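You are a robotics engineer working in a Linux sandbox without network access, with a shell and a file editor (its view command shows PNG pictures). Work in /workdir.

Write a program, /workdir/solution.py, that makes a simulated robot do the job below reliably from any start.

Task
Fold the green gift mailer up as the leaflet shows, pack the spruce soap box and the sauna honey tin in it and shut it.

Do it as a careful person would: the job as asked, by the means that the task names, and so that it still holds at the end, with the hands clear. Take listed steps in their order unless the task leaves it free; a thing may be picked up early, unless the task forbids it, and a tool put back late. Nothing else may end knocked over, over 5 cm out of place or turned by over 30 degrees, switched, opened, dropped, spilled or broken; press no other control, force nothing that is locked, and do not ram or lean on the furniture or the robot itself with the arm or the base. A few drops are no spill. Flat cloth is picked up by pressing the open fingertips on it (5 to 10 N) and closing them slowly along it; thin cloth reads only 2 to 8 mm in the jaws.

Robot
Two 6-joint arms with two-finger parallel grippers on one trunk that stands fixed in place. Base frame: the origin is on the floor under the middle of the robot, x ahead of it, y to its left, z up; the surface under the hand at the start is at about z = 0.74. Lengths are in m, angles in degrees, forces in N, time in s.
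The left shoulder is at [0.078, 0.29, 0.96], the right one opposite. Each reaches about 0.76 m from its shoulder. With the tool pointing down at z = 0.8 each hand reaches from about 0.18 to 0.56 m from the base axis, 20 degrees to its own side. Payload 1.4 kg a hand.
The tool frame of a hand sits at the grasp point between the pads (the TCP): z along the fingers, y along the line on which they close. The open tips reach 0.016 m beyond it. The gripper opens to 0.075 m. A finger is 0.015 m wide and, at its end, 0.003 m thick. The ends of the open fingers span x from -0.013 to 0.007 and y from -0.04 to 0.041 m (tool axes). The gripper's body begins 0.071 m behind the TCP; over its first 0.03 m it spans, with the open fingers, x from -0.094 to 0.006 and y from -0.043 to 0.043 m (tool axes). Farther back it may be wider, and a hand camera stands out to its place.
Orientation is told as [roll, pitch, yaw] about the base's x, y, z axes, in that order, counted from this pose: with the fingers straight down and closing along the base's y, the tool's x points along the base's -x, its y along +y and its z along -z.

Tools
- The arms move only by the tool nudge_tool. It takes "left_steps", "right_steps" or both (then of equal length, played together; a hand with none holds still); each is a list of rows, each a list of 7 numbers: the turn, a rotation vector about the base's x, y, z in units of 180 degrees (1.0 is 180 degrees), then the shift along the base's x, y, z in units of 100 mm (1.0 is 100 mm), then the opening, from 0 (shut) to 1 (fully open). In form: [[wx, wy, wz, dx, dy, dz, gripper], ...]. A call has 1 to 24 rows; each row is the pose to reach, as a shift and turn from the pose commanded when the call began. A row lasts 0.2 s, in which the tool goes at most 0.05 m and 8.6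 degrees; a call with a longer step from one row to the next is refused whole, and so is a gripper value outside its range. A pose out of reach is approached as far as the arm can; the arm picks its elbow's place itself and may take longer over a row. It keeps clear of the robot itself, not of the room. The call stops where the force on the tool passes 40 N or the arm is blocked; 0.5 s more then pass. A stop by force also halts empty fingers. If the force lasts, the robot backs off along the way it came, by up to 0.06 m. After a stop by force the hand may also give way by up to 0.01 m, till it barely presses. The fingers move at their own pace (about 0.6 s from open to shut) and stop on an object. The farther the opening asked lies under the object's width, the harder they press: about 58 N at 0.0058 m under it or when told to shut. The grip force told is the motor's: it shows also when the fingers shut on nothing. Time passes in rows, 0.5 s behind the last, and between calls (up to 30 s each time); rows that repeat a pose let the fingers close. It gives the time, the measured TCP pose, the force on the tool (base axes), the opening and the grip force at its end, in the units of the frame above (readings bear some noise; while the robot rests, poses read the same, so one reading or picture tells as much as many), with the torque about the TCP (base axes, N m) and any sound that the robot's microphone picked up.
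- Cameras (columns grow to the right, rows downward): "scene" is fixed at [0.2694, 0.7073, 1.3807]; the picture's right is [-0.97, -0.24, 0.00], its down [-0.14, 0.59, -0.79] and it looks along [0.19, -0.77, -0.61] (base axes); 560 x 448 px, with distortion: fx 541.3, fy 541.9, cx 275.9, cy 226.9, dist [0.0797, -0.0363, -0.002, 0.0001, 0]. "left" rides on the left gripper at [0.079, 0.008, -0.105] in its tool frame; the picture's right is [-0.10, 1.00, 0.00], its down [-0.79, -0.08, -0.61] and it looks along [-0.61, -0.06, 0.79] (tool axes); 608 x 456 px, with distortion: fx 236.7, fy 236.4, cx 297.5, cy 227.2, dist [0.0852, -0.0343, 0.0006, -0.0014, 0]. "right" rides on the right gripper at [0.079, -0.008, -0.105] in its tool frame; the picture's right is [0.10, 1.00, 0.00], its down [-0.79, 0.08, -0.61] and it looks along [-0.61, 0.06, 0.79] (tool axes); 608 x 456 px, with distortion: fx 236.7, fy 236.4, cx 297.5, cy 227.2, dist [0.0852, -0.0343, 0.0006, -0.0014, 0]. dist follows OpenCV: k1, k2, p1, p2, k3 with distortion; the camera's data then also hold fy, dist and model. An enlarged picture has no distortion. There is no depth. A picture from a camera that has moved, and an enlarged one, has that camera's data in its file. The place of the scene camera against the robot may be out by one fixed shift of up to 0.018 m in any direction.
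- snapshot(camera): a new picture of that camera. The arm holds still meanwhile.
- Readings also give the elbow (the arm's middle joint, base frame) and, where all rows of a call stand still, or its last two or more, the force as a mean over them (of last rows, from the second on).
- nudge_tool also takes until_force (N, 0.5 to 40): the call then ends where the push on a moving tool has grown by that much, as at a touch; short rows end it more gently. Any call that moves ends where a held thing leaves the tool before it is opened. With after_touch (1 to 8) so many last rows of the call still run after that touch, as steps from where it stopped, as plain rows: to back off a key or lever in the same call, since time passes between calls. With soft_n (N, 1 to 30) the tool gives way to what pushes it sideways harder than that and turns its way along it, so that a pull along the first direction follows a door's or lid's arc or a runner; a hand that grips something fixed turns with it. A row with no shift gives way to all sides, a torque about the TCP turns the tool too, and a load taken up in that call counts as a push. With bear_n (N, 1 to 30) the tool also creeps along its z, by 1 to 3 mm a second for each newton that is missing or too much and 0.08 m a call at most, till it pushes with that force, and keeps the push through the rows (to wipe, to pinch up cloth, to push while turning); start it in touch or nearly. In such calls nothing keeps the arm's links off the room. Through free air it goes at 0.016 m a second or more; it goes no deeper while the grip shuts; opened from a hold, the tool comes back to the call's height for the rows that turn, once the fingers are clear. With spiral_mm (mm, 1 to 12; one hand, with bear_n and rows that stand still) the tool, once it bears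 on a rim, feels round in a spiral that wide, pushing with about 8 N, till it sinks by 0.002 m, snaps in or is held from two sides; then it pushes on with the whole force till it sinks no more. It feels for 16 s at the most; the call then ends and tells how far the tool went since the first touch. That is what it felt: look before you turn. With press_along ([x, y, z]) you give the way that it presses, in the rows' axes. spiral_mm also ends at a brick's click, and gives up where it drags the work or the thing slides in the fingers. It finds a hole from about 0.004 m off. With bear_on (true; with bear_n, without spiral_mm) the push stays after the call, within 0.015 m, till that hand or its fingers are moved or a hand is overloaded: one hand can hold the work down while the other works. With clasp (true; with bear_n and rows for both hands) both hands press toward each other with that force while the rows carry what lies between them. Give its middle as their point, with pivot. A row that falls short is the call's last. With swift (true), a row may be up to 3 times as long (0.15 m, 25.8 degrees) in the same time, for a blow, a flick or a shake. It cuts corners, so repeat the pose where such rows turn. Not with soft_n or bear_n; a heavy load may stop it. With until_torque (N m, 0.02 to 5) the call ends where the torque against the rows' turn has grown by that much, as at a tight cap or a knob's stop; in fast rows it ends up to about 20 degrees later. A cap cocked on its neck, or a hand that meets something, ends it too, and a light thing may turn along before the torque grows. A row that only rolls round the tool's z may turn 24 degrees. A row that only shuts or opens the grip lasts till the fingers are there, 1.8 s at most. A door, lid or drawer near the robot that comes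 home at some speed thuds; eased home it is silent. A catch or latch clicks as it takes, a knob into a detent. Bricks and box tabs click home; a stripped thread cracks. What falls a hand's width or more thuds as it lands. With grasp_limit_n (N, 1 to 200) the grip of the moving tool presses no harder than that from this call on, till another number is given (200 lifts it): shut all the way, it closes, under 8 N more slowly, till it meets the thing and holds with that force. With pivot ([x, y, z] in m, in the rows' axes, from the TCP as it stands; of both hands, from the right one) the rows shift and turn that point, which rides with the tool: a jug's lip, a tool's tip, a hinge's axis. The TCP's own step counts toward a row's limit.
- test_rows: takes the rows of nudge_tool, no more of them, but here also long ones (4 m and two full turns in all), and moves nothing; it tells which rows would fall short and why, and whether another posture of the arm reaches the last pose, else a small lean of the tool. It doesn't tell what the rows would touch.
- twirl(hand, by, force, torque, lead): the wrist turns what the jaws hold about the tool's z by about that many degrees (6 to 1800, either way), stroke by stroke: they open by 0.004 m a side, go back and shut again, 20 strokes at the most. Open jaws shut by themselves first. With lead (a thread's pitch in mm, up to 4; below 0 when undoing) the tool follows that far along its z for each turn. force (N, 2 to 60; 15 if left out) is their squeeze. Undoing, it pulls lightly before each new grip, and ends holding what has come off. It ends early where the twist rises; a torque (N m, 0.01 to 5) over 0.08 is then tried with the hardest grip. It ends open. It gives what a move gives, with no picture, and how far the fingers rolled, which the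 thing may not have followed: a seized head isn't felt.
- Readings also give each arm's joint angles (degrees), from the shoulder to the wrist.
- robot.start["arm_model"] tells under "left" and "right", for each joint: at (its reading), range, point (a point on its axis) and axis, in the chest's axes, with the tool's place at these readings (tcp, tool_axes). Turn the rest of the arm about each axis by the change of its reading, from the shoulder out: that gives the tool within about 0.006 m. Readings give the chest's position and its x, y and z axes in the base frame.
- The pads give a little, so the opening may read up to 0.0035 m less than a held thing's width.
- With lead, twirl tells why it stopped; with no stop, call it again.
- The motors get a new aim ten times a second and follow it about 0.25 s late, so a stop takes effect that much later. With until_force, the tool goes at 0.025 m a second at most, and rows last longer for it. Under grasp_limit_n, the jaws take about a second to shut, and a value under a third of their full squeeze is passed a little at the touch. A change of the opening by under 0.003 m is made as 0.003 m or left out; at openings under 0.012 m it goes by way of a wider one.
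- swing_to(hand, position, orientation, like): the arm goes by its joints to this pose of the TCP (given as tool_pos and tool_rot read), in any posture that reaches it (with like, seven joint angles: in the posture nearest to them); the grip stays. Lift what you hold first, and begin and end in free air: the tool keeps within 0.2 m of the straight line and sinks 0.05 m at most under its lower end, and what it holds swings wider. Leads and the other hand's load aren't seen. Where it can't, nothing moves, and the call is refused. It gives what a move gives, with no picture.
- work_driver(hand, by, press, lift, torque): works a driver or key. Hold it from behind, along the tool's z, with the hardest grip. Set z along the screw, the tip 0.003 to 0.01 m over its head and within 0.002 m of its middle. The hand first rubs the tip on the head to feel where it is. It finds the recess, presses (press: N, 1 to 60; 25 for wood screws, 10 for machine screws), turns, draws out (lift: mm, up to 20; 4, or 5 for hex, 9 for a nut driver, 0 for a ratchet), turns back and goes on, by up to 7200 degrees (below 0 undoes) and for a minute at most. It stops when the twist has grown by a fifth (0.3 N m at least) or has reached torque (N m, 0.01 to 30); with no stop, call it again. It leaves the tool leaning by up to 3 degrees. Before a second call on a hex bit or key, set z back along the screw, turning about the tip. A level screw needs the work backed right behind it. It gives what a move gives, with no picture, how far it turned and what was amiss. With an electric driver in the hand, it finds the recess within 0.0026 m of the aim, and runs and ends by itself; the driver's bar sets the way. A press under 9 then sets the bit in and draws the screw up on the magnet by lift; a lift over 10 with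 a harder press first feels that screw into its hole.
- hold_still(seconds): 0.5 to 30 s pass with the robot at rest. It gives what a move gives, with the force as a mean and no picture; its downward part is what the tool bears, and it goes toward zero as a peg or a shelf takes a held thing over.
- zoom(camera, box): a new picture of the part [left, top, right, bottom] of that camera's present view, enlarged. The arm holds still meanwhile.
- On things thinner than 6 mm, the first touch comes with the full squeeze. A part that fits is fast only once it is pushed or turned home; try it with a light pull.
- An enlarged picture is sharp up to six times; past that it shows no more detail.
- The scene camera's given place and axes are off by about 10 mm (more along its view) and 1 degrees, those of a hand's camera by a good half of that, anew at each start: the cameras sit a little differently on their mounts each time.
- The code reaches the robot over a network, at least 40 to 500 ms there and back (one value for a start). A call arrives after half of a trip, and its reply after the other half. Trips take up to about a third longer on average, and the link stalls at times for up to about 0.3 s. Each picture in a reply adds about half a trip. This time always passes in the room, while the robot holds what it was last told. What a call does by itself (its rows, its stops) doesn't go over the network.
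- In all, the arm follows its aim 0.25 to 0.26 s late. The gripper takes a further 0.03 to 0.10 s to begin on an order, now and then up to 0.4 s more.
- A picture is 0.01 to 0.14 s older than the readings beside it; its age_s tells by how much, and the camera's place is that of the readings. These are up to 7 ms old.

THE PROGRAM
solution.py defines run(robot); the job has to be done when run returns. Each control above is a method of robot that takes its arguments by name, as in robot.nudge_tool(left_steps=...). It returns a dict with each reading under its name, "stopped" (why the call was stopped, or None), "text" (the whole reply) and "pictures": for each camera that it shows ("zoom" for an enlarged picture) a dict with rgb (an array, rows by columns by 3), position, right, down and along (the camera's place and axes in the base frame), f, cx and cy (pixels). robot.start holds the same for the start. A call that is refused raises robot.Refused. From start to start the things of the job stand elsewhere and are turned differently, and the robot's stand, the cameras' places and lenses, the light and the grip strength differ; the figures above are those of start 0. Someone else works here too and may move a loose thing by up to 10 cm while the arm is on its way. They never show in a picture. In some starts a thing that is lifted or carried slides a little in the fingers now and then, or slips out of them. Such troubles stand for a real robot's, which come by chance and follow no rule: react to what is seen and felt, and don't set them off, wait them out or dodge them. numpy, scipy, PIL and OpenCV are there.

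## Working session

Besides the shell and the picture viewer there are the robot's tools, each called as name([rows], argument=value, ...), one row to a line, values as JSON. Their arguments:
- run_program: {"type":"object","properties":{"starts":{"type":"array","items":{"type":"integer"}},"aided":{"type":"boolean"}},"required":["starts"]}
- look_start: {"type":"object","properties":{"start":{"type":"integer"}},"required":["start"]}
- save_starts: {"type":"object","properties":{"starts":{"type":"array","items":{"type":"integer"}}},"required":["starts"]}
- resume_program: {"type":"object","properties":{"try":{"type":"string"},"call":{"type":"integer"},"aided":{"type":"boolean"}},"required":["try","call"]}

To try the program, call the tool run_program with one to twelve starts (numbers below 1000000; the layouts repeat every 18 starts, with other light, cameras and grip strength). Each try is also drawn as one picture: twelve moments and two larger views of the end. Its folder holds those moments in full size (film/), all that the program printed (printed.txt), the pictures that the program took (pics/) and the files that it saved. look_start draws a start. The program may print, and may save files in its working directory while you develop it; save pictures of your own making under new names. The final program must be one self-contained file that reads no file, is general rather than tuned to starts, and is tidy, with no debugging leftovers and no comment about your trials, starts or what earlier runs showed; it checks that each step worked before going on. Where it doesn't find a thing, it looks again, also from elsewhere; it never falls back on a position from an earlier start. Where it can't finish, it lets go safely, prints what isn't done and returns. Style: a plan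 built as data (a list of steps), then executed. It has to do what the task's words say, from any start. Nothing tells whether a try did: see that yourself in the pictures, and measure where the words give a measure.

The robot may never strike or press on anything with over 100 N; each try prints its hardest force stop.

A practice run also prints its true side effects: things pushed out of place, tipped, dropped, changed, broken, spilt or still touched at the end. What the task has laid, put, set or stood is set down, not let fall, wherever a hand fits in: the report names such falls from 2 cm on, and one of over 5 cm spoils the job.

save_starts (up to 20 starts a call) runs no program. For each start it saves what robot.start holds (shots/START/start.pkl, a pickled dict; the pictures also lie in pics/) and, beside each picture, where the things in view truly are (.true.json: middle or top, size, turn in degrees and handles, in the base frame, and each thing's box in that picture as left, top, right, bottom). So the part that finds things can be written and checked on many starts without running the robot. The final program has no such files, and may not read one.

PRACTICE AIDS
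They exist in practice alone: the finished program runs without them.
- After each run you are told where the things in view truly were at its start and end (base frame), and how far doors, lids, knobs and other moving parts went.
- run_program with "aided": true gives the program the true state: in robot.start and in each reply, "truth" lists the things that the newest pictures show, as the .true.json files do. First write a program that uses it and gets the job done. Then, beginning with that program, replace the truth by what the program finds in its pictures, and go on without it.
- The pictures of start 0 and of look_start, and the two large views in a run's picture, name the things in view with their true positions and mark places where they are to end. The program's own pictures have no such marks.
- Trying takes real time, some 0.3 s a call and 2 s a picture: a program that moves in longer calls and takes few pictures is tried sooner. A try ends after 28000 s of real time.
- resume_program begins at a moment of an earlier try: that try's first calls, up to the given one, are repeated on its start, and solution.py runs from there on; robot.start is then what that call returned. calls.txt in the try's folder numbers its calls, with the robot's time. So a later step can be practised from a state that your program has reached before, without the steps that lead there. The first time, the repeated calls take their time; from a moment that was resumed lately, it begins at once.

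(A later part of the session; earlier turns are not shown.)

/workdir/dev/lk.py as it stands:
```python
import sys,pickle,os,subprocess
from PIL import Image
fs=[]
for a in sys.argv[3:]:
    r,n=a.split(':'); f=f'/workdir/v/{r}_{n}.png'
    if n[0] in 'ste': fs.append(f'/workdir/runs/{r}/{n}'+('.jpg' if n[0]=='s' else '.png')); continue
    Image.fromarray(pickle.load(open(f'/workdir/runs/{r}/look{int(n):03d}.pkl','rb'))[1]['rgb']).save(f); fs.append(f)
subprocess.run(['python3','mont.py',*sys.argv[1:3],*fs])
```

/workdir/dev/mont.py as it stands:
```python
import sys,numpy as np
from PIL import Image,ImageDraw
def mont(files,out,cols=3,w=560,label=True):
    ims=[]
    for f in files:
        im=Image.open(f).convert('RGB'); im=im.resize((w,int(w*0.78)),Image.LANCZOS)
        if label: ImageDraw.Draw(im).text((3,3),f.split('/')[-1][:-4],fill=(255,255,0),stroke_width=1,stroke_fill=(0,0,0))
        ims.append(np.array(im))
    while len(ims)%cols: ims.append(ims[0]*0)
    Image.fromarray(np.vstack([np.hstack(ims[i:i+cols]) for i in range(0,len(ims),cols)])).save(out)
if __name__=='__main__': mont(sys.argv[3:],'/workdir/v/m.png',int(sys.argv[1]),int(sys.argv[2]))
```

```bash
cd /workdir/dev && sed -n 1,290p src/g_job.py
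```

```text
# ---------------------------------------------------------------- the steps
SURVEYS = [{LEFT: (370, 230, 110), RIGHT: (340, -200, -110)}, {LEFT: (340, 60, 110), RIGHT: (370, -330, -125)},
           {LEFT: (420, 200, 170), RIGHT: (330, -120, -170)}]
WALLS = {'front': 6, 'back': 5, 'base': 4}


class Job(Hands):
    """One method for each step of the plan. Each can be begun again after a trouble."""

    def __init__(self, robot):
        super().__init__(robot)
        self.tray, self.seen_at, self.over_box = None, {}, set()

    # ------------------------------------------------------------ the flat blank
    def survey(self):
        self.shift_work(on_table(340, -140, 0))
        views, found = [], set()
        for number, spots in enumerate([{}] + SURVEYS):
            if spots:
                self.move({hand: [Pose((x, y, TABLE + 160), attitude(camera, (camera, 8)), 72).moved(self.work.inv)]
                           for hand, (x, y, camera) in spots.items()})
            for hand in (RIGHT, LEFT):
                if self.look(hand, moved=0.5 if found else 200):
                    found.add(hand)
                views.append((self.view, self.eye(self.view)))
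            self.tray = TRAY.spot(views) if number > 1 else None
            if self.tray and len(found) == 2:
                break
        self.check(len(found) == 2, 'the mailer is not to be seen')
        self.seen_at = {thing: thing.spot(views) or self.tray for thing in (SOAP, TIN)}

    def gap(self, place, fingers=()):
        """How far the mailer at a place, and fingers beside it, keep from the tray."""
        if not self.tray:
            return np.inf
        rim = np.vstack([placed(RIM, RIM_PANEL, self.angles), *fingers])
        beyond = np.abs((self.tray.inv @ on_table(*place))(rim[rim[:, 2] < 35])[:, :2]) - (110, 65)
        return (np.linalg.norm(np.maximum(beyond, 0), axis=1) + np.minimum(beyond.max(1), 0)).min()

    def choose_bench(self, best, *fingers):
        """Sets the working place: near the one where the arms reach the next steps best, and clear of the tray."""
        def cost(shift):
            return np.sum((shift / (7, 35, 2.5)) ** 2) + max(0, 14 - self.gap(best + shift, fingers)) ** 2 / 20

        self.bench = on_table(*(best + min(np.mgrid[-14:8:7, -120:1:5, -2:5:2].reshape(3, -1).T, key=cost)))

    def press_flap(self, hand, spots, way):
        """Sets a hand on a side flap, leaning the way that it is to go, so that the fingers trail and do not jam."""
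        def pose(point, camera, lean):
            ahead = unit((self.work.inv @ self.bench)(point) - point)
            return Pose(point, leaning(hand, camera, (camera, lean), (BACKWARD, 7 * ahead[0])))

        best = self.easiest(hand, [pose(vec(u, 126 * hand, CARD), camera, lean)
                                   for lean in (7, 14, 22, 30) for camera in (90, 115, 140) for u in spots], way[::2], 20)
        self.pin(hand, 'flap', best.point, best.R, 24, 9)

    def drag(self):
        """Presses on the blank with both hands and drags it to the working place."""
        start, goal = self.state[MAILER_PART].copy(), vec(*self.bench.t[:2], self.bench.yaw)
        ways = [[start + k * (goal - start) - bow * sin(180 * k) * V for k in np.linspace(0, 1, 9)] for bow in (0, 25, 50)]
        way = [on_table(*place) for place in max(ways, key=lambda way: min(8, *map(self.gap, way[1:])))]
        self.press_flap(LEFT, (-28, 0, -85, 28, 85), way)
        self.press_flap(RIGHT, (28, 85, 175, -28), way)
        self.shift_work(self.bench)
        paths = {hand: [pose.moved(self.bench.inv @ place) for place in way] for hand, pose in self.pose.items()}
        lengths = {hand: np.linalg.norm(path[-1].point - path[0].point) for hand, path in paths.items()}
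        self.pose = {hand: path[0] for hand, path in paths.items()}

        def next_push(hand):
            press, push = 5 + 7 * lengths[hand] / max(lengths.values()), self.pose[hand].push
            pull = (push + 0.22 * self.miss(hand)) * (1, 1, 0)
            down = np.clip(0.4 * (press - self.force(hand)[2]), -3, 3) - push[2]
            return pull / max(1, np.linalg.norm(pull) / (0.8 * press)) - down * UP

        for stretch in ((1,), (2, 3), (4, 5), (6, 7), (8,), (8,), (8,)):
            if not self.move({hand: [paths[hand][k].but(push=next_push(hand)) for k in stretch] for hand in NAME},
                             step=15, swing=4):
                break
        self.move({hand: [pose.but(point=self.tip(hand) + 7 * UP, push=None)] for hand, pose in self.pose.items()})

    def slide_blank(self):
        for _ in range(4):
            if self.off_bench() < 1:
                return
            self.park(RIGHT)
            self.drag()
            self.park(LEFT)
            self.inspect(RIGHT, moved=12)
        self.check(self.off_bench() < 2, 'the blank does not follow the hands')

    # ------------------------------------------------------------ front and back walls
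    def lift_edge(self, hand, at, way, angles, *after):
        """Slides a pad along the table against the edge of a flap, bears down so that it gets to the very foot
        of that edge, and lifts it through angles."""
        for height in np.arange(1, -7, -1.5):
            self.must(hand, at(0).but(7 * way + height * UP), step=8)
            if self.force(hand)[2] > 7:
                break
        height, push = height - 1, 0.0
        for _ in range(6):
            self.must(hand, at(0).but(height * UP, push=-6 * way), step=8)
            if self.force(hand)[2] < 8:
                break
            height += 0.9
        for _ in range(4):
            push += 0.5 * (22 - self.force(hand)[2])
            self.must(hand, at(0).but(height * UP, push=-7 * way - push * UP))
            if self.force(hand)[2] > 17:
                break
        self.must(hand, *[at(0).but(height * UP, push=-7 * way - share * push * UP) for share in (0.5, 0)],
                  *[at(a).but(height * UP, push=polar((0, 0, 0), way, a, a / 22 - 6.5, -1.2)) for a in angles], *after)

    def tip_up(self, hinge):
        """With the back wall pinned, lifts the base by the front edge, so that it stays well off the table."""
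        self.pin(RIGHT, 'back wall', (100, -10, CARD), leaning(RIGHT, 85, (85, 35)), 62, 28)
        self.angles.update(base=self.angles['base'] + self.angles['back'], back=0)

        def at(angle, radius=168):
            R = leaning(LEFT, OUTWARD, (FRONTWARD, np.interp(angle, (7, 30), (6, 12))))
            return Pose(polar(hinge, -U, angle, radius), R, 66, -U)

        self.approach(LEFT, at(0, 180).but(25 * UP), 90, {'base': 2})
        for _ in range(3):
            if self.angles['base'] > 5:
                return
            self.lift_edge(LEFT, at, -U, (0.5, 2, 4, 7, 11, 16, 24, 32, 40, 46, 50, 52),
                           at(46, 160), at(38, 163), at(28, 168), at(18, 178), at(0, 180).but(25 * UP))
            self.angles['base'] = 14
            self.look(LEFT, {'base': 5, 'front': 2}, guesses=[{'base': angle} for angle in range(0, 22, 3)])
        self.check(self.angles['base'] > 5, 'the front edge slips off the finger')

    def raise_front(self):
        """Tips the blank up, takes its front edge and lays the base down again, so that both walls rise."""
        if self.off_bench() > 2:
            self.slide_blank()
        hinge, R = vec(54, 62, 0), attitude(OUTWARD, (FRONTWARD, 18), (OUTWARD, 16))
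        self.tip_up(hinge)
        self.must(RIGHT, self.pose[RIGHT].but(push=self.pose[RIGHT].push + 5 * UP))
        first = self.angles['base']

        def at(angle, opening, depth=16):
            return Pose(polar(hinge, -U, angle, 168) + depth * R[:, 2], R, opening, -U)

        self.must(LEFT, at(first, 66).but(-10 * U))
        pose = at(72, 40, 22)
        self.must(LEFT, *[p.but(push=3.5 * U) for p in (at(first, 66), at(25, 66), at(40, 66), at(55, 40, 20), pose)], step=20)
        self.must(LEFT, *[pose.but(opening=opening) for opening in (30, 20, 10, 0, 0)])
        self.check(self.width(LEFT) > 0.8, 'the front wall is not in the jaws')
        self.release(RIGHT)
        self.shift_work(self.bench)
        self.must(LEFT, *[Pose(polar(hinge, -U, a, 108) + 36 * UP, attitude(OUTWARD, (FRONTWARD, lean), (OUTWARD, 16)))
                          .but(-drawn * U) for a, lean, drawn in ((58, 14, 34), (28, 6, 36), (12, 0, 26), (0, 0, 12))])
        self.angles.update(base=0, front=88, back=26)
        self.holding[LEFT] = 'front wall'
        self.inspect(RIGHT, {'front': 5, 'back': 10}, moved=10)
        pose = self.here(LEFT)
        self.must(LEFT, *[pose.but((-u, 0, z), opening=opening) for u, z, opening in (
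            (6, -1, 6), (13, -3, 12), (20, -6, 18), (26, -9, 26), (34, -4, 44), (40, 10, 50), (46, 60, 50))])
        self.holding[LEFT] = None
        bent = self.angles['back']
        self.inspect(RIGHT, WALLS,
                     [{'front': 44, 'base': k * bent, 'back': bent - k * bent} for k in np.linspace(0, 1, 5)], 6)
        self.check(self.angles['front'] > 20 and bent > 10, 'the walls have not come up')

    def crease(self, hand, pose, hinge, way):
        """Presses a wall that leans over the base down on it, so that it springs back to upright."""
        force = 8.0
        for angle in (150, 156, 161, 166, 171, 174, 174, 174):
            push = force * (onward(way, angle) - UP) / 2 - 4 * way
            if not self.go(hand, pose.but(point=polar(hinge, way, angle, 52, 2), push=push), step=6):
                break
            if self.tip(hand)[2] < 15:
                break
            force += np.clip(0.6 * (30 - self.force(hand)[2]), -3, 7)

    def fold_back(self):
        self.pin(LEFT, 'left flap', (-10, 179, CARD), leaning(LEFT, 88, (88, 35)), 60, 23, WALLS)
        hinge, first = vec(54, -30, 1.5), self.angles['back']

        def at(angle, radius, tilt=0, aside=1.0, behind=0):
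            R = attitude(-184, (-125, 28 * aside), (BACKWARD, tilt))
            return Pose(polar(hinge, U, angle, radius, behind) - 20 * min(1, aside) * V, R, corner=7)

        under = at(first, 194, 8, 1.8, 30)
        way = ((45, 188, 8, 1.7, 28), (60, 182, 8, 1.5, 22), (75, 185, 12, 1.2, 12), (90, 195, 17), (105, 180, 20),
               (120, 150, 15, 0.7), (130, 100, 5, 0.3), (135, 70, 0, 0.1), (138, 50, 0, 0))
        self.check(self.travel(RIGHT, under.but((0, -130, 30)), 0), 'the lid is out of reach')
        self.must(RIGHT, under.but(-70 * V), under, *[at(*values) for values in way if values[0] > first + 8])
        self.crease(RIGHT, self.pose[RIGHT].but(corner=0), hinge, U)
        self.must(RIGHT, at(150, 52, 0, 0), at(135, 70, 0, 0.1), at(125, 110, 5, 0.3), at(115, 170, 15, 0.7),
                  at(100, 190, 20), at(85, 195, 17), at(74, 205, 8), at(74, 205, 8).but(-170 * V),
                  Pose((40, -220, 170), leaning(RIGHT, 130, (OUTWARD, 20))))
        self.angles.update({'left back ear': -42, 'right back ear': -42})
        self.inspect(RIGHT, {'back': 8, 'lid': 3, 'front': 8}, [{'back': angle} for angle in range(40, 105, 8)])
        self.check(self.angles['back'] > 70, 'the back wall does not stay up')

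    def fold_front(self):
        self.pin(RIGHT, 'right flap', (0, -186, CARD), leaning(RIGHT, OUTWARD, (OUTWARD, 35)), 68, 26, {'back': 5})
        hinge, first = vec(-54, -28, 1.5), self.angles['front']

        def at(angle, radius, behind=2, push=None):
            R = attitude(98, (150, np.interp(angle, (45, 130), (15, 30))))
            return Pose(polar(hinge, -U, angle, radius, behind), R, push=push)

        pose = at(first, 60, 0).but((-18, 0, -min(15, 60 * sin(first) - 3)))
        self.approach(LEFT, pose.but(25 * UP), 100, {'front': 5})
        self.must(LEFT, pose)
        self.must(LEFT, *[at(a, 53, push=3 * onward(-U, a) + 2 * (a > 85) * U) for a in np.linspace(first, 140, 8)])
        self.crease(LEFT, self.pose[LEFT], hinge, -U)
        self.must(LEFT, *[at(a, 50, 3) for a in (160, 145, 130, 110, 90, 75)])
        self.withdraw(LEFT, 60)
        self.angles.update({'left front ear': -42, 'right front ear': -42})
        self.inspect(LEFT, {'front': 10, 'back': 5}, [{'front': angle} for angle in range(45, 100, 10)])
        self.check(self.angles['front'] > 66, 'the front wall does not stay up')

    # ------------------------------------------------------------ ears
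    def fold_ear(self, hand, wall):
        """Sweeps an ear round until it lies against its wall; it springs back to square."""
        self.hold_front(-hand)
        name, back = f'{NAME[hand]} {wall} ear', wall == 'back'
        mirror, height = vec(1 if back else -1, hand, 1), 20 if back else 24

        def at(angle, behind=3, radius=38):
            share, radius = np.interp(angle, (-50, 138), (0, 1)), radius - 5 * (60 < angle < 130)
            if back:
                R = leaning(hand, 200 + 38 * share, (FRONTWARD, 27 + 3 * share), (OUTWARD, 52 - 10 * share))
            else:
                R = leaning(hand, 90 - 10 * share, (OUTWARD, 42), (BACKWARD, np.interp(angle, (110, 160), (0, 14))))
            return Pose(mirror * (vec(56, 85, height) + radius * heading(angle + 90) + behind * heading(angle)), R)

        lead = ((-50, 118, 104), (-50, 105, 108), (-30, 90, 115), (-10, 72, 119), (20, 48, 122)) if back else (
            (-50, 100, 112), (-30, 84, 117), (0, 60, 123), (20, 44, 123))
        lead = [at(angle).but(point=mirror * (u, v, height)) for angle, u, v in lead]
        if back:
            self.travel(hand, lead[0].but((0, 60 * hand, 45)), 110)
        self.approach(hand, lead[0].but(35 * UP), 0 if back else 110, {'back': 5, name: 10}, [{name: -25}, {name: -8}])
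        self.must(hand, lead[0])
        self.must(hand, *lead[1:], *[at(a).but(push=-mirror * heading(a)) for a in (50, 75, 100, 120, 140, 152, 162)])
        self.must(hand, *([at(140, 6), at(110, 6), at(85, 6), at(65, 8)] if back else [at(135, 5, 36)]))
        self.withdraw(hand, 70)
        self.angles[name] = 84
        self.look(hand, {'back': 4})
        self.check(not self.stands_out(name, -42, -20, 0), f'the {name} stands out')

    def square_back(self):
        """Draws the back wall upright by its left ear, so that the side wall can pass the ear."""
        self.hold_front(RIGHT)

        def at(angle, opening):
            ear = folded({'back': angle, 'left back ear': 87})['left back ear']
            return Pose(ear((82, 117, 1.5)), attitude(FRONTWARD, (FRONTWARD, angle - 54), (OUTWARD, 10)), opening)

        pose = at(self.angles['back'], 36)
        self.approach(LEFT, pose.but(-55 * pose.R[:, 2]), 100, {'back': 6})
        self.must(LEFT, at(self.angles['back'], 36))
        self.must(LEFT, *[at(self.angles['back'], opening) for opening in (20, 8, 0, 0)])
        self.check(self.width(LEFT) > 0.8, 'the back ear is not in the jaws')
        self.must(LEFT, at(86, 0), at(92, 0), at(96, 0), at(96, 0))
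        self.must(LEFT, at(93, 0), at(93, 15), at(93, 36))
        self.withdraw(LEFT, 60)
        self.angles['back'] = 90
        self.look(LEFT, {'back': 6})
        self.check(self.angles['back'] > 82, 'the back wall leans back')

    # ------------------------------------------------------------ side walls
    def lift_inner(self, hand):
        """Tips the inner wall up by its edge, so that it stays a little off the table."""
        side, way = NAME[hand], hand * V
        hinge, R = vec(-27, hand * 152, 1.5), leaning(hand, FRONTWARD, (FRONTWARD, 16), (OUTWARD, 9))
        self.approach(hand, Pose((-27, hand * 236, 30), R, 46, way), 100)
        for _ in range(3):
            first = max(0.0, self.angles[side + ' top'] + self.angles[side + ' outer'])
            if first > 12:
                return
            height = polar(hinge, way, first, 66.5)[2]
            below = R[:, 2] * (0, 1, 1) * (height + 0.5) / -R[2, 2]

            def at(angle):
                return Pose(polar(hinge, way, first + angle, 66.5) + below, R, 46, way, corner=7)

            self.must(hand, at(0).but(10 * way + 15 * UP))
            self.lift_edge(hand, at, way, (1, 2, 4, 8, 14, *np.linspace(22, 66 - first, 6)),
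                           *[at(a - first) for a in (52, 38, 26)], at(23 - first).but(18 * way))
            self.angles[side + ' top'] = 18
            self.look(hand, {side + ' top': 15, side + ' outer': 2}, guesses=[{side + ' top': 0}])
        self.check(self.angles[side + ' top'] + self.angles[side + ' outer'] > 12, f'the {side} flap stays flat')

    def stand_outer(self, hand):
```

```bash
cd /workdir/dev && sed -n 290,560p src/g_job.py
```

```text
    def stand_outer(self, hand):
        """Slides the shut fingers in under the flap and pushes the outer wall upright."""
        side, way, hinge = NAME[hand], hand * V, vec(-15, hand * 88.2, 1.5)

        def at(angle, radius, lean=48, force=0, above=0):
            R = leaning(hand, FRONTWARD, (FRONTWARD, 20 - max(0, radius - 90) / 4), (OUTWARD, lean))
            return Pose(polar(hinge, way, angle, radius, 3 * min(1, angle / 10)) + above * UP, R,
                        push=force * cos(angle) * (0.4 * (angle > 0) * UP - way))

        self.must(hand, at(0, 150, 30, above=30), at(0, 145, above=16))
        above = 7 + self.settle(hand, at(0, 140, above=9))[2]
        self.must(hand, at(0, 100, above=above), at(0, 75, above=above), at(0, 65, force=2, above=above - 1), step=12)
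        self.must(hand, at(12, 62, force=3), at(18, 60, force=3), at(26, 58, force=2))
        self.must(hand, *[at(a, 53, lean, 2) for a, lean in ((40, 45), (55, 40), (70, 35), (82, 32), (90, 30))])
        self.angles.update({side + ' outer': 90, side + ' top': 20, side + ' front ear': 90, side + ' back ear': 90})

    def roll_over(self, hand):
        """Bends the inner wall over the ears, and takes both walls between the jaws."""
        way = hand * V

        def at(inward, height, opening, lean=28, inward_push=0, down_push=0, u=-28, frontward=20):
            return Pose((u, hand * (88.2 - inward), height),
                        leaning(hand, FRONTWARD, (FRONTWARD, frontward), (OUTWARD, lean)), opening, -way,
                        down_push * (U / 4 - UP) - inward_push * way, corner=7)

        for _ in range(3):
            self.must(hand, at(-4.5, 54, 0, inward_push=4))
            felt = (self.tip(hand) - self.pose[hand].point) @ way
            self.work = self.work @ Frame(t=felt * way)
            if felt > -2:
                break
        self.check(felt > -2, f'the {NAME[hand]} outer wall is not to be felt')
        self.must(hand, at(-8, 56, 0), at(-7, 66, 15, 34), at(-6, 74, 26, 38), at(-3, 73, 26, 38, 1.5))
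        lift = -0.7 * np.clip((self.tip(hand) - self.pose[hand].point) @ (UP - 1.2 * way), -6, 6)
        for inward, height, *push in ((0, 69.5, 4, 3), (3, 66, 6.5, 6.5), (6, 62.5, 6.5, 7)):
            self.must(hand, at(inward, height + lift, 26, 38, *push), step=3)
        for inward, height, *push in ((9, 60, 3, 6), (13, 57, 2, 5), (20, 53, 2, 4), (26, 46, 2, 3)):
            self.must(hand, at(inward, height + lift / 2, 34, 28, *push))
        for lean, depth, u, frontward in ((25, 30, -22, 23), (18, 36, -18, 26), (10, 40, -15, 28)):
            inward = 10 + depth * sin(lean)
            self.must(hand, at(inward, 63 - depth * cos(lean), (inward + 1.5) / cos(lean), lean, 0, 0, u, frontward))

    def seat_tabs(self, hand):
        """Squeezes the two walls together and strokes them down, then presses on their top."""
        def at(opening, height=30, push=0):
            return Pose((-15, hand * (89.7 - max(opening, 9.5) / 2), height),
                        leaning(hand, FRONTWARD, (FRONTWARD, 28)), opening, push=-push * UP, corner=7)

        self.must(hand, at(26, 24))
        self.must(hand, at(20, 27), at(14), at(0), at(0))
        self.must(hand, at(0), at(0), grasp_limit_n=11)
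        for height, push in ((30, 5), (29, 10), (26, 12), (22, 12), (18, 12)):
            if not self.go(hand, at(0, height, push), step=4) or self.force(hand)[2] > 27 or self.clicks > 1:
                break
        height = self.tip(hand)[2]
        self.must(hand, at(0, height, 4).but(opening=30), at(0, height).but(opening=30), grasp_limit_n=200)
        self.withdraw(hand, 70)

    def roll_side(self, hand):
        side = NAME[hand]
        self.hold_front(-hand)
        self.lift_inner(hand)
        self.stand_outer(hand)
        self.clicks = 0
        self.roll_over(hand)
        self.seat_tabs(hand)
        self.check(self.clicks, f'the {side} tabs have not clicked home')
        self.angles.update({side + ' outer': 90, side + ' top': 90, side + ' inner': 90, 'back': 90})

    # ------------------------------------------------------------ packing
    def facing(self, thing, place):
        """The heading, in the robot's axes, from which the left hand takes a thing at a place."""
        x, y, _ = SHOULDER[LEFT] - place.t
        home = np.degrees(np.arctan2(y, x)) % 360 - np.clip((340 - place.t[0]) / 1.5, 0, 60)
        return home if thing.round else home + (place.yaw - home + 90) % 180 - 90

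    def look_for(self, thing, near=None, hand=LEFT):
        view = self.picture(hand)
        place = thing.spot([(view, self.eye(view))], near)
        return place and thing.fit(view, self.eye(view), place)

    def look_down(self, thing, place):
        """Looks for a thing from above a place."""
        camera = self.facing(thing, place)
        lean = np.clip((np.linalg.norm((place.t - SHOULDER[LEFT])[:2]) - 420) / 5, 3, 32)
        R = attitude(camera, (camera, lean))
        self.travel(LEFT, Pose(vec(*place.t[:2], TABLE + 22) - R @ (20, 0, 82), R, 74).moved(self.work.inv), 95)
        return self.look_for(thing, place.t) or self.look_for(thing)

    def locate(self, thing):
        """Where the top of a thing lies outside the box, as seen from right above it."""
        spots = [self.seen_at[thing], self.tray] + [on_table(x, y, 0) for y in (130, 300) for x in (330, 500)]
        for spot in filter(None, spots):
            for _ in range(3):
                place = self.look_down(thing, spot)
                if not place:
                    break
                self.seen_at[thing] = place
                if np.linalg.norm((place.t - spot.t)[:2]) < 25:
                    return place
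                spot = place
        raise Trouble(f'the {thing.name} is not to be seen')

    def packed(self, thing):
        """Looks into the box, if need be with both hands."""
        for hand in NAME:
            R = leaning(hand, OUTWARD, (OUTWARD, 8), (FRONTWARD, 9))
            if hand * self.tip(hand)[1] > 130:
                self.travel(hand, Pose((-34, 130 * hand, 132), R, 74), 125)
            self.approach(hand, Pose((-26, 40 * hand, 130), R, 74), 125)
            seen = thing.lies_in(self.view, self.eye(self.view), self.work)
            self.must(hand, Pose((-34, 130 * hand, 132), R, 74))
            self.park(hand)
            if seen:
                return True
        return False

    def grasp(self, thing, place):
        """How to take a thing: leaning as the hand will in the box, unless that brings it too near the robot."""
        camera = self.facing(thing, place)
        return self.easiest(LEFT, [
            Pose(vec(*place.t[:2], TABLE + 9) + (0 if thing.round else lean / 3) * heading(camera),
                 attitude(camera + askew, (camera + askew, lean)), 74).moved(self.work.inv)
            for lean in (29, 22, 15, 8) for askew in ((0, -25, -50, 25) if thing.round else (0, -10, 10))], [self.work], 9)

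    def pick(self, thing):
        for _ in range(3):
            place = self.locate(thing)
            pose = self.grasp(thing, place)
            self.must(LEFT, pose.but(60 * UP), pose.but(28 * UP))
            now = self.look_for(thing, place.t)
            if not now or np.linalg.norm(now.t - place.t) < 18:
                break
            self.seen_at[thing] = now
        self.must(LEFT, pose.but(9 * UP), step=10)
        self.check(self.force(LEFT)[2] < 9, f'the fingers have come down on the {thing.name}')
        self.must(LEFT, pose, step=6)
        pose = pose.but(UP * np.clip((self.force(LEFT)[2] - 2) / 2.5, 0, 6), opening=0)
        self.must(LEFT, pose.but(opening=74), pose, pose, grasp_limit_n=14)
        self.check(abs(self.width(LEFT) - thing.width) < 6, f'the {thing.name} is not in the jaws')
        return pose

    def pack(self, thing, v):
        """Carries a thing to a place in the box, leaning clear of the lid and of the nearer side wall."""
        self.park(RIGHT, 250)
        self.release(LEFT)
        if thing in self.over_box and self.packed(thing):
            return
        taken = self.pick(thing)
        R = attitude(FRONTWARD, (FRONTWARD, 29), (-np.sign(v) * OUTWARD, 9))
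        down = Pose((-6, v, 11.5), R)

        def carry(*poses, **options):
            self.check(self.go(LEFT, *poses, carrying=True, **options) and self.width(LEFT) > thing.width - 8,
                       f'the {thing.name} has left the jaws')

        carry(taken.but(36 * UP), down.but(point=vec(-30, 175, 50)), down.but(point=vec(-30, 125, 98)))
        self.look(LEFT)
        self.over_box.add(thing)
        carry(down.but((-18, 0, 88)))
        self.look(LEFT)
        carry(down.but(60 * UP), down.but(26 * UP), step=15)
        for height in (18, 10, 4, 0):
            carry(down.but(height * UP))
            if self.force(LEFT)[2] > 7:
                break
        down = down.but(height * UP, opening=self.width(LEFT) + 9)
        self.must(LEFT, down, down, grasp_limit_n=200)
        self.must(LEFT, down.but(30 * UP), down.but((-30, 0, 105)))
        self.check(self.packed(thing), f'the {thing.name} is not in the box')

    # ------------------------------------------------------------ the lid
    def fold_wing(self, hand):
        """One finger sweeps a wing round, then the jaws squeeze it against the lid; it springs back to square."""
        self.hold_front(-hand)
        name, mirror, R = NAME[hand] + ' wing', vec(1, hand, 1), leaning(hand, OUTWARD, (OUTWARD, 56))

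        def at(angle, radius=37, behind=3, force=0):
            point = vec(54, 77.5, 107) + radius * heading(angle + 90) + behind * heading(angle)
            return Pose(mirror * point, R, np.interp(angle, (0, 60), (14, 56)), -U, -force * mirror * heading(angle), -8)

        self.approach(hand, at(0, behind=26).but(40 * hand * V), 120, {'lid': 2})
        self.must(hand, at(0, behind=26))
        self.must(hand, at(0), at(20, behind=0, force=4), step=10)
        shift = self.push_on(hand, [at(a, behind=0, force=4) for a in (42, 64, 86)])
        self.must(hand, at(108, 34, force=4).but(shift), at(128, 32, force=3).but(shift / 2), at(145, 30, force=3), step=10)
        jaws = Pose(mirror * (53, 47, 107), R, corner=-8)
        self.must(hand, *[jaws.but(opening=opening) for opening in (30, 18, 9, 0, 0)], grasp_limit_n=12)
        layers = self.width(hand) / CARD
        self.must(hand, at(165, 31).but(opening=30), *[at(a, 32, 6) for a in (140, 115, 90, 65)], grasp_limit_n=200)
        self.withdraw(hand, 60)
        self.check(1.5 < layers < 4, f'the {name} has not come round to the lid')
        self.angles[name] = 90

    def hold_left_wall(self):
        if self.holding[LEFT] != 'left wall' or LEFT in self.adrift:
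            R = leaning(LEFT, FRONTWARD, (FRONTWARD, 8), (OUTWARD, 32))
            self.pin(LEFT, 'left wall', (-15, 84.5, 62.5), R, 0, 24, {'lid': 3})
        self.release(RIGHT)

    def bend_tuck(self):
        """Takes the tuck flap lightly between the jaws and turns it about its crease."""
        self.hold_left_wall()

        def at(lid, tuck, opening=0):
            return Pose(on_tuck(lid, tuck, 24) - 8 * V, leaning(RIGHT, OUTWARD, (OUTWARD, 18), (FRONTWARD, lid + tuck)),
                        opening)

        now = self.angles['lid'], self.angles['tuck']
        self.check(self.travel(RIGHT, at(*now, 44).but((0, -155, 6)), 150), 'the tuck flap is out of reach')
        self.must(RIGHT, at(*now, 44))
        self.must(RIGHT, *[at(*now, opening) for opening in (25, 10, 0, 0)], grasp_limit_n=12)
        self.check(self.width(RIGHT) > 0.8, 'the tuck flap is not in the jaws')
        self.must(RIGHT, *[at(lid, tuck) for lid, tuck in ((-4, 25), (-8, 50), (-12, 72), (-17, 93)) if tuck > now[1]])
        self.must(RIGHT, at(-8, 70), at(-4, 52), at(-4, 52, 20))
        self.must(RIGHT, at(-4, 52, 42), grasp_limit_n=200)
        self.withdraw(RIGHT, 60)
        self.angles.update(lid=-2, tuck=45)
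        self.look(RIGHT, {'lid': 4, 'tuck': 6}, 5, [{'tuck': 0}])
        self.check(self.angles['tuck'] > 25, 'the tuck flap has sprung back')

    def view_lid(self):
        """Looks along the lid's hinge to see how far lid and tuck flap are turned."""
        guesses = [{'lid': lid, 'tuck': 58 if lid < 60 else 143 - 0.6 * lid} for lid in range(-6, 91, 8)]
        self.approach(RIGHT, Pose((-8, -135, 125), leaning(RIGHT, OUTWARD, (OUTWARD, 38)), 74), 0,
                      {'lid': 5, 'tuck': 4}, guesses)

    def open_lid(self):
        """Lifts a lid that has sprung half open back to upright, by a finger under its tuck flap."""
        self.hold_left_wall()
        R = leaning(RIGHT, OUTWARD, (OUTWARD, 35), (FRONTWARD, 35))
        lid, tuck = self.angles['lid'], self.angles['tuck']
        poses = [Pose(on_tuck(a, tuck, 36, -8) * (1, 0, 1) - 45 * V, R) for a in np.linspace(lid + 8, -45, 9)]
        self.check(self.travel(RIGHT, poses[0].but((-45, -60, 20)), 150), 'the lid is out of reach')
        self.must(RIGHT, poses[0].but(-45 * U), *poses, *poses[-2:2:-1], step=20)
        self.must(RIGHT, poses[3].but(-90 * V))
        self.angles.update(lid=0)
        self.view_lid()

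    def shut(self):
        """The jaws lead the tuck flap down behind the front wall, then one finger presses the lid home. The flap
        is bent no further than it must be, since its spring is what holds the lid."""
        if self.angles['lid'] > 25:
            self.open_lid()
        self.hold_left_wall()

        def finger(point, lean, opening, push):
            return Pose(point, leaning(RIGHT, OUTWARD, (OUTWARD, 25), (FRONTWARD, lean)), opening, -U, push, corner=7)

        def at(lid, tuck, behind=2):
            lean = np.interp(lid + tuck / 2, (22, 80, 108, 122), (10, 27, 22, 31))
            force = np.interp(lid, (40, 56), (2.5, 0.5)) * (behind < 5)
            return finger(on_tuck(lid, tuck, 35, behind), lean, 39, force * unit(LID_HINGE - on_tuck(lid, tuck, 35)))

        lid, tuck = self.angles['lid'], self.angles['tuck']
        if self.tip(RIGHT)[1] < -100:
            self.must(RIGHT, at(lid, tuck, 46).but(-150 * V))
        self.must(RIGHT, at(lid, tuck, 46), at(lid, tuck, 13))
        self.must(RIGHT, at(lid + 3, tuck + 4), *[at(*both) for both in ((8, 64), (16, 78), (25, 92), (33, 102))], step=10)
        self.push_on(RIGHT, [at(*both) for both in ((39, 106), (44, 109), (49, 111), (53, 112), (57, 112), (60, 111),
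                                                     (63, 110), (66, 108), (69, 106))])
        for u, height, force in ((-56, 71, 1), (-64, 72, 2), (-66, 58, 3), (-66, 44, 5), (-66, 40, 9)):
            self.must(RIGHT, finger((u, LID_HINGE[1], height), 35, 42, -force * UP), step=10)
        self.withdraw(RIGHT)
        self.angles.update(lid=90, tuck=90)
        self.park(LEFT, 230)
        self.must(RIGHT, self.pose[RIGHT].but(point=vec(-90, -130, 120)))
        self.view_lid()
        self.check(self.angles['lid'] > 85, 'the lid has not stayed shut')
```

```bash
cd /workdir/dev && cat x0.py lg.sh go.sh sum.sh res.sh; sh sum.sh 084
```

```text
import builtins,pickle,sys
from PIL import Image
np.set_printoptions(precision=1,suppress=True,linewidth=200)
def print(*a):
    with open('log.txt','a') as f: builtins.print(*a,file=f)
TN={'front wall':'front','back wall':'back','lid':'lid','tuck flap':'tuck'}
for _s in ('left','right'):
    for _a,_b in (('front ear','front ear'),('back ear','back ear'),('outer wall','outer'),('wall top','top'),('inner wall','inner'),('lid wing','wing')): TN[f'{_s} {_a}']=f'{_s} {_b}'
def ab(k): return 'S' if k=='base' else k[0].upper() if ' ' not in k else ''.join(w[0] for w in k.split())
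def thing(r,n): return next((t for t in r.get('truth',[]) if t['name']==n),None)
def ff(a): return ','.join(f'{round(x):d}' for x in a)
class X(Job):
    def truth(s): return getattr(s,'tr',s.reading)
    def true_angles(s): return {TN[t['name'][18:]]:t['now'] for t in s.truth().get('truth',[]) if 'now' in t and t['name'][18:] in TN}
    def st(s):
        old=s.__dict__.setdefault('old',{}); o=''
        for k,v in sorted(s.true_angles().items()):
            if abs(v-old.get(k,0))>1.9: old[k]=v; o+=f' {ab(k)}={v:.0f}'
        for n,k in (('green gift mailer','M'),('spruce soap box','SOAP'),('sauna honey tin','TIN'),('small order tray','TRAY')):
            m=thing(s.truth(),n)
            if m:
                v=np.r_[np.array(m['centre'])*1000-(0,0,741),(m['yaw']+90*(k=='M')+180)%360-180,m['tilt']]
                if np.abs(v-old.get(k,0)).max()>(2.5 if k=='M' else 6): old[k]=v; o+=f' {k}({ff(v)})'
        return o
    def who(s):
        f=sys._getframe(2); n=[]
        while f and f.f_code.co_name not in('attempt','run'):
            if f.f_code.co_name not in('move','go','must','carry','look'): n.append(f.f_code.co_name)
            f=f.f_back
        return '<'.join(n[:2])
    def play(s,rows,options):
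        ok=super().play(rows,options); s.tr=s.reading
        with open('plays.pkl','ab') as f: pickle.dump((s.robot.n,dict(s.aim),{k:v for k,v in s.reading.items() if k not in('pictures','text')},options,set(s.adrift),list(rows[0][0])),f)
        if s.reading.get('heard'): print('   SOUND',s.reading['heard'])
        if not ok: print('   !',str(s.reading['stopped'])[:130],[str(v)[:130] for k,v in s.reading.items() if 'reach' in k])
        return ok
    def move(s,paths,**k):
        ok=super().move(paths,**k)
        print(s.robot.n,s.who(),*[f"{NAME[h][0]} {ff(s.tip(h))} e{ff(s.tip(h)-s.pose[h].point)} F{ff(s.force(h))} g{s.width(h):.0f}/{s.grip(h):.1f}" for h in paths],'|'+s.st()); s.save()
        return ok
    def picture(s,hand):
        r=s.robot; s.tr=r.snapshot(camera=NAME[hand]); p=s.tr['pictures'][NAME[hand]]
        pickle.dump((hand,p,s.reading,s.tr.get('truth'),{k:getattr(s,k) for k in('state','doubt','rest','mount','mount_errors','angles')}),open(f'look{r.n:03d}.pkl','wb')); s.nl=r.n
        class R: snapshot=staticmethod(lambda camera:s.tr)
        s.robot=R
        try: return super().picture(hand)
        finally: s.robot=r
    def look(s,hand,loose=None,*a,**k):
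        t=s.tool(hand)(TIP); ok=super().look(hand,loose,*a,**k); o=s.st()
        if s.truth().get('truth') and s.who()[:6] not in('survey','pack'): s.scene()
        T=s.true_angles(); print(f'{s.nl}  look {NAME[hand][0]} {s.share:.2f} d{ff(s.tool(hand)(TIP)-t)} W{ff(s.state[22:])}',*[f"{ab(n)}={s.angles[n]:.0f}/{T.get(n,np.nan):.0f}" for n in loose or {}],'|'+o+s.st())
        return ok
    def look_for(s,th,*a,**k):
        p=super().look_for(th,*a,**k); t=thing(s.truth(),th.name)
        print(f'{s.nl}  find',th.name[:6],p and ff([*p.t[:2],p.yaw]),t and ff([*np.array(t['centre'][:2])*1000,t['yaw']]),'|'+s.st()); return p
    def scene(s):
        s.tr=s.robot.snapshot(camera='scene'); s.sc=s.tr['pictures']['scene']; Image.fromarray(s.sc['rgb']).save(f's{s.robot.n:03d}.jpg'); return s.sc
    def shot(s,name,at=(0,0,30),size=450):
        c=s.sc if hasattr(s,'sc') else s.scene(); d=s.work(at)/1000-c['position']; z=d@c['along']; u=c['cx']+c['f']*(d@c['right'])/z; v=c['cy']+c['f']*(d@c['down'])/z
        w=min(280,c['f']*size/2000/z); h=w*0.8; u=np.clip(u,w,560-w); v=np.clip(v,h,448-h)
        s.tr=s.robot.zoom(camera='scene',box=[int(u-w),int(v-h),int(u+w),int(v+h)]); Image.fromarray(s.tr['pictures']['zoom']['rgb']).save(name+'.png')
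    def let_go(s):
        s.shot(f't{s.robot.n:03d}'); super().let_go(); s.shot(f't{s.robot.n:03d}')
    def save(s):
        d={k:v for k,v in s.__dict__.items() if k not in('robot','tr','sc','view')}|{'reading':{k:v for k,v in s.reading.items() if k not in('pictures','text')},'seen_at':{t.name:p for t,p in s.seen_at.items()},'over_box':set()}
        with open('states.pkl','ab') as f: pickle.dump((s.robot.n,d),f)
    def ckpt(s,k):
        s.save()
        print(f'== ckpt {k} call {s.robot.n} t={s.reading["clock"]} {PLAN[k][0]} |',*[f'{ab(k)}={v:.0f}' for k,v in sorted(s.old.items()) if k in PANELS],ff(s.old.get('M',())))
class Count:
    def __init__(s,r,n=0): s.r=r; s.n=n; s.start=r.start; s.Refused=r.Refused
    def __getattr__(s,k):
        def f(**a): s.n+=1; return getattr(s.r,k)(**a)
        return f
class _P(pickle.Pickler):
    def reducer_override(s,o):
        if type(o).__name__ in('Frame','Pose','View'): return dict,([('__c',type(o).__name__),*o.__dict__.items()],)
        return NotImplemented
pickle.dump=lambda o,f:_P(f).dump(o)
def revive(o):
    if isinstance(o,dict):
        d={k:revive(v) for k,v in o.items() if k!='__c'}
        if '__c' not in o: return d
        x=object.__new__(globals()[o['__c']]); x.__dict__=d; return x
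    return type(o)(map(revive,o)) if isinstance(o,(list,tuple)) else o
LAST=99; CK=None
def run(robot):
    global CK
    if robot.start['clock']<1: CK=None
    if CK:
        import base64; b=object.__new__(X); b.__dict__=revive(pickle.loads(base64.b64decode(CK[2]))); b.robot=Count(robot,CK[1]); b.over_box=set(); b.seen_at={t:b.seen_at.get(t.name) for t in(SOAP,TIN)}
    else: b=X(Count(robot))
    for k in range(int(CK[0])+1 if CK else 0,min(len(PLAN),LAST+1)):
        if not attempt(b,*PLAN[k]): print('FAILED',k,PLAN[k][0]); return
        if PLAN[k][1] is Job.choose_bench: print('bench',ff([*b.bench.t[:2],b.bench.yaw]),'tray',b.tray and ff([*b.tray.t[:2],b.tray.yaw]))
        else: b.ckpt(k)
    b.shot('end'); print('DONE')
# sh lg.sh run from to : log lines
sed -n "$2,$3p" /workdir/runs/$1/log.txt | grep -v -E "${4:-(let_go|travel|withdraw|release|take_front).* \|$}" | sed -E 's/<[a-z_]+//; s/ \|$//; s/\/0\.[0-2]( |$)/ /' | cut -c1-200
# sh go.sh [python lines]  -> dev build ; sh final.sh -> final build
cd /workdir/dev; { cat src/?_*.py x0.py; for l in "$@"; do echo "$l"; done; } > ../solution.py; python3 -m py_compile ../solution.py
# sh sum.sh : one summary per run of the last batch
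cd /workdir; p=$(ls -d runs/* | tail -1 | sed 's/_start.*//'); [ -n "$1" ] && p=runs/$1; date
for d in ${p}_*; do echo "# $d $(tail -1 $d/calls.txt)"; grep -A30 Traceback $d/printed.txt | tail -4; grep -n -E "^Trouble|FAILED|DONE|   ! " $d/log.txt | grep -v "row [12] .*held thing" | sed 's/Trouble in the step//' | cut -c1-170 | head -12; grep "== ckpt" $d/log.txt | tail -1 | sed "s,.*|,," | cut -c1-150; done
# sh res.sh rundir stage [call] : append checkpoint to solution.py; plan goes on at stage+1
python3 - "$@" <<'P'
import sys,base64,re,pickle
d='/workdir/runs/'+sys.argv[1]; n=int(sys.argv[3] if len(sys.argv)>3 else re.search(rf'== ckpt {sys.argv[2]} call (\d+)',open(d+'/log.txt').read())[1])
f=open(d+'/states.pkl','rb'); S={}
try:
    while 1: k,v=pickle.load(f); S[k]=v
except EOFError: pass
open('/workdir/solution.py','a').write(f"\nCK=({sys.argv[2]!r},{n},{base64.b64encode(pickle.dumps(S[n]))!r})\n"); print(sys.argv[1],'call',n)
P
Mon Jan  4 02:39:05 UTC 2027
# runs/084_start1 418 608.8 s zoom
30:   ! None ['row 2 (row 2: joint 4 at its end (1 is at the shoulder); short by 0.013 m and 0.0 degrees)']
403:DONE
 B=91 F=90 lbe=91 lfe=89 li=86 lo=90 lt=94 lw=94 L=92 rbe=90 rfe=90 ri=100 ro=90 rt=80 rw=88 T=88 391,-59,1,-6,0
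# runs/084_start10 412 487.4 s zoom
395:DONE
 B=89 F=90 lbe=89 lfe=90 li=86 lo=91 lt=94 lw=92 L=92 rbe=90 rfe=90 ri=100 ro=90 rt=80 rw=96 T=88 390,-80,0,-10,0
# runs/084_start15 415 510.8 s zoom
399:DONE
 B=91 F=90 lbe=90 lfe=90 li=94 lo=90 lt=87 lw=92 L=92 rbe=89 rfe=89 ri=100 ro=90 rt=80 rw=90 T=88 388,-60,1,-8,0
# runs/084_start16 444 522.7 s zoom
30:   ! None ['row 2 (row 2: joint 4 at its end (1 is at the shoulder); short by 0.012 m and 1.0 degrees)']
386: "fold the tuck flap": the tuck flap is not in the jaws.
400: "fold the tuck flap": the tuck flap is not in the jaws.
417: "fold the tuck flap": the tuck flap is not in the jaws.
419:   ! None ['row 3 (row 3: joint 4 at its end (1 is at the shoulder); short by 0.021 m and 4.0 degrees)']
423:FAILED 21 fold the tuck flap
 B=89 F=90 lbe=90 lfe=90 li=100 lo=90 lt=80 lw=93 L=1 rbe=88 rfe=90 ri=100 ro=90 rt=80 rw=93 420,-56,1,-5,0
# runs/084_start2 471 768.2 s zoom
30:   ! None ['row 2 (row 2: joint 4 at its end (1 is at the shoulder); short by 0.008 m and 0.0 degrees)']
32:   ! None ['row 1 (row 1: joint 4 at its end (1 is at the shoulder); short by 0.013 m and 1.0 degrees)']
34:   ! None ['row 1 (row 1: joint 4 at its end (1 is at the shoulder); short by 0.019 m and 1.0 degrees)']
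62:   ! None ['row 2 (row 2: joint 4 at its end (1 is at the shoulder); short by 0.012 m and 0.0 degrees)']
89:   ! None ['row 2 (row 2: joint 4 at its end (1 is at the shoulder); short by 0.022 m and 1.0 degrees)']
116:   ! None ['row 2 (row 2: joint 4 at its end (1 is at the shoulder); short by 0.022 m and 1.0 degrees)']
184: "fold the front wall up": the front wall does not stay up.
411:   ! stopped in row 5 (left hand): the held thing left the tool; the commanded pose is now the measured one []
413: "pack the sauna honey tin": the sauna honey tin has left the jaws.
431: "pack the sauna honey tin": the sauna honey tin has left the jaws.
445: "pack the sauna honey tin": the sauna honey tin has left the jaws.
450:FAILED 17 pack the sauna honey tin
 B=89 F=89 lbe=90 lfe=90 li=100 lo=90 lt=80 L=0 rbe=90 rfe=90 ri=100 ro=90 rt=80 383,-100,1,-10,0
# runs/084_start3 466 683.5 s zoom
57:   ! None ['row 2 (row 2: joint 4 at its end (1 is at the shoulder); short by 0.029 m and 1.0 degrees)']
382: "fold the left wing of the lid": the left wing has not come round to the lid.
447:DONE
 B=91 F=89 lbe=89 lfe=89 li=100 lo=90 lt=79 lw=93 L=92 rbe=89 rfe=90 ri=100 ro=89 rt=80 rw=97 T=88 378,-68,1,-10,0
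# runs/084_start4 443 590.0 s zoom
29:   ! None ['row 2 (row 2: joint 4 at its end (1 is at the shoulder); short by 0.025 m and 2.0 degrees)']
31:   ! None ['row 1 (row 1: joint 4 at its end (1 is at the shoulder); short by 0.016 m and 1.0 degrees)']
33:   ! None ['row 1 (row 1: joint 4 at its end (1 is at the shoulder); short by 0.009 m and 1.0 degrees)']
42:   ! None ['row 1 (row 1: joint 4 at its end (1 is at the shoulder); short by 0.011 m and 2.0 degrees)']
44:   ! None ['row 1 (row 1: joint 4 at its end (1 is at the shoulder); short by 0.007 m and 1.0 degrees)']
46: "slide the blank there": the left hand does not get to the mailer.
48:   ! None ['row 2 (row 2: joint 4 at its end (1 is at the shoulder); short by 0.021 m and 1.0 degrees)']
428:DONE
 B=91 F=90 lbe=89 lfe=90 li=92 lo=90 lt=88 lw=91 L=90 rbe=89 rfe=89 ri=100 ro=89 rt=80 rw=92 T=90 399,-70,0,-9,0
# runs/084_start5 460 589.6 s zoom
29:   ! None ['row 3 (row 3: joint 4 at its end (1 is at the shoulder); short by 0.013 m and 2.0 degrees)']
31:   ! None ['row 1 (row 1: joint 4 at its end (1 is at the shoulder); short by 0.011 m and 0.0 degrees)']
33:   ! None ['row 1 (row 1: joint 4 at its end (1 is at the shoulder); short by 0.021 m and 1.0 degrees)']
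358: "fold the right wing of the lid": the right wing has not come round to the lid.
441:DONE
 B=91 F=90 lbe=90 lfe=90 li=86 lo=90 lt=94 lw=93 L=91 rbe=90 rfe=90 ri=100 ro=90 rt=80 rw=94 T=88 371,-62,1,-8,1
# runs/084_start6 545 663.6 s zoom
30:   ! None ['row 2 (row 2: joint 4 at its end (1 is at the shoulder); short by 0.03 m and 1.0 degrees)']
418: "shut the lid": the lid has not stayed shut.
462: "shut the lid": the lid has not stayed shut.
506: "shut the lid": the lid has not stayed shut.
511:FAILED 22 shut the lid
 B=89 F=90 lbe=90 lfe=90 li=86 lo=90 lt=94 lw=93 L=-0 rbe=90 rfe=90 ri=101 ro=90 rt=80 rw=91 T=42 393,-66,0,-7,0
# runs/084_start7 409 625.6 s zoom
31:   ! None ['row 2 (row 2: joint 4 at its end (1 is at the shoulder); short by 0.019 m and 1.0 degrees)']
394:DONE
 B=90 F=91 lbe=90 lfe=89 li=86 lo=90 lt=94 lw=92 L=91 rbe=89 rfe=90 ri=100 ro=89 rt=80 rw=95 T=89 386,-60,1,-7,0
```

```bash
cd /workdir/dev && sh lg.sh 084_start2 400 452
```

```text
== ckpt 16 call 420 t=680.7 pack the spruce soap box | B=89 F=89 lbe=90 lfe=90 li=100 lo=90 lt=80 L=0 rbe=90 rfe=90 ri=100 ro=90 rt=80 383,-100,1,-10,0
423  find sauna  388,227,20 374,233,36
425  find sauna  387,227,22 374,233,36
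426 pick l -80,328,35 e-9,1,-2 F-1,0,1 g74 
427  find sauna  381,229,21 374,233,36
428 pick l -74,327,18 e-3,0,0 F-1,1,2 g74 
429 pick l -73,327,9 e-2,0,0 F-1,0,2 g74 
430 pick l -72,327,9 e-1,0,0 F-1,-1,2 g52/12.0
   ! stopped in row 5 (left hand): the held thing left the tool; the commanded pose is now the measured one []
431 pack l -35,188,49 e-5,63,-49 F1,-1,0 g26 | TIN(381,183,12,33,0)
Trouble in the step "pack the sauna honey tin": the sauna honey tin has left the jaws.
442  find sauna  393,176,17 381,183,33
444  find sauna  393,178,17 381,183,33
445 pick l -70,279,35 e-14,-1,-2 F0,0,1 g74 
446  find sauna  389,180,-22 381,183,33
447 pick l -63,278,17 e-7,-1,-1 F0,1,2 g74 
448 pick l -61,277,9 e-5,-3,0 F-1,0,2 g74 
449 pick l -60,275,9 e-4,-4,0 F-2,0,6 g55/10.5
450 pack l -30,118,97 e0,-7,-1 F-3,3,1 g32 
Trouble in the step "pack the sauna honey tin": the sauna honey tin has left the jaws.
459  find sauna  393,172,16 382,178,32
460 pick l -67,270,33 e-12,-4,-4 F1,1,3 g74 
461  find sauna  389,174,25 382,178,32
462 pick l -62,269,16 e-7,-5,-2 F0,0,2 g74 
463 pick l -61,269,7 e-6,-5,-2 F0,0,2 g74 
464 pick l -59,270,7 e-4,-3,-2 F-4,2,4 g57/12.0 | TIN(382,174,12,34,1)
465 pack l -29,117,98 e1,-8,0 F-3,2,0 g34 
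Trouble in the step "pack the sauna honey tin": the sauna honey tin has left the jaws.
FAILED 17 pack the sauna honey tin
```

```bash
cd /workdir/dev && ls ../runs/084_start2 | grep -E "^(t|look4[2-9])" | tr '\n' ' '; python3 lk.py 3 520 084_start2:427 084_start2:446 084_start2:461 084_start2:t431 084_start2:t450 084_start2:t465
```

```text
look423.pkl look425.pkl look427.pkl look442.pkl look444.pkl look446.pkl look459.pkl look461.pkl t194.png t199.png t431.png t436.png t450.png t455.png t465.png t470.png 
```

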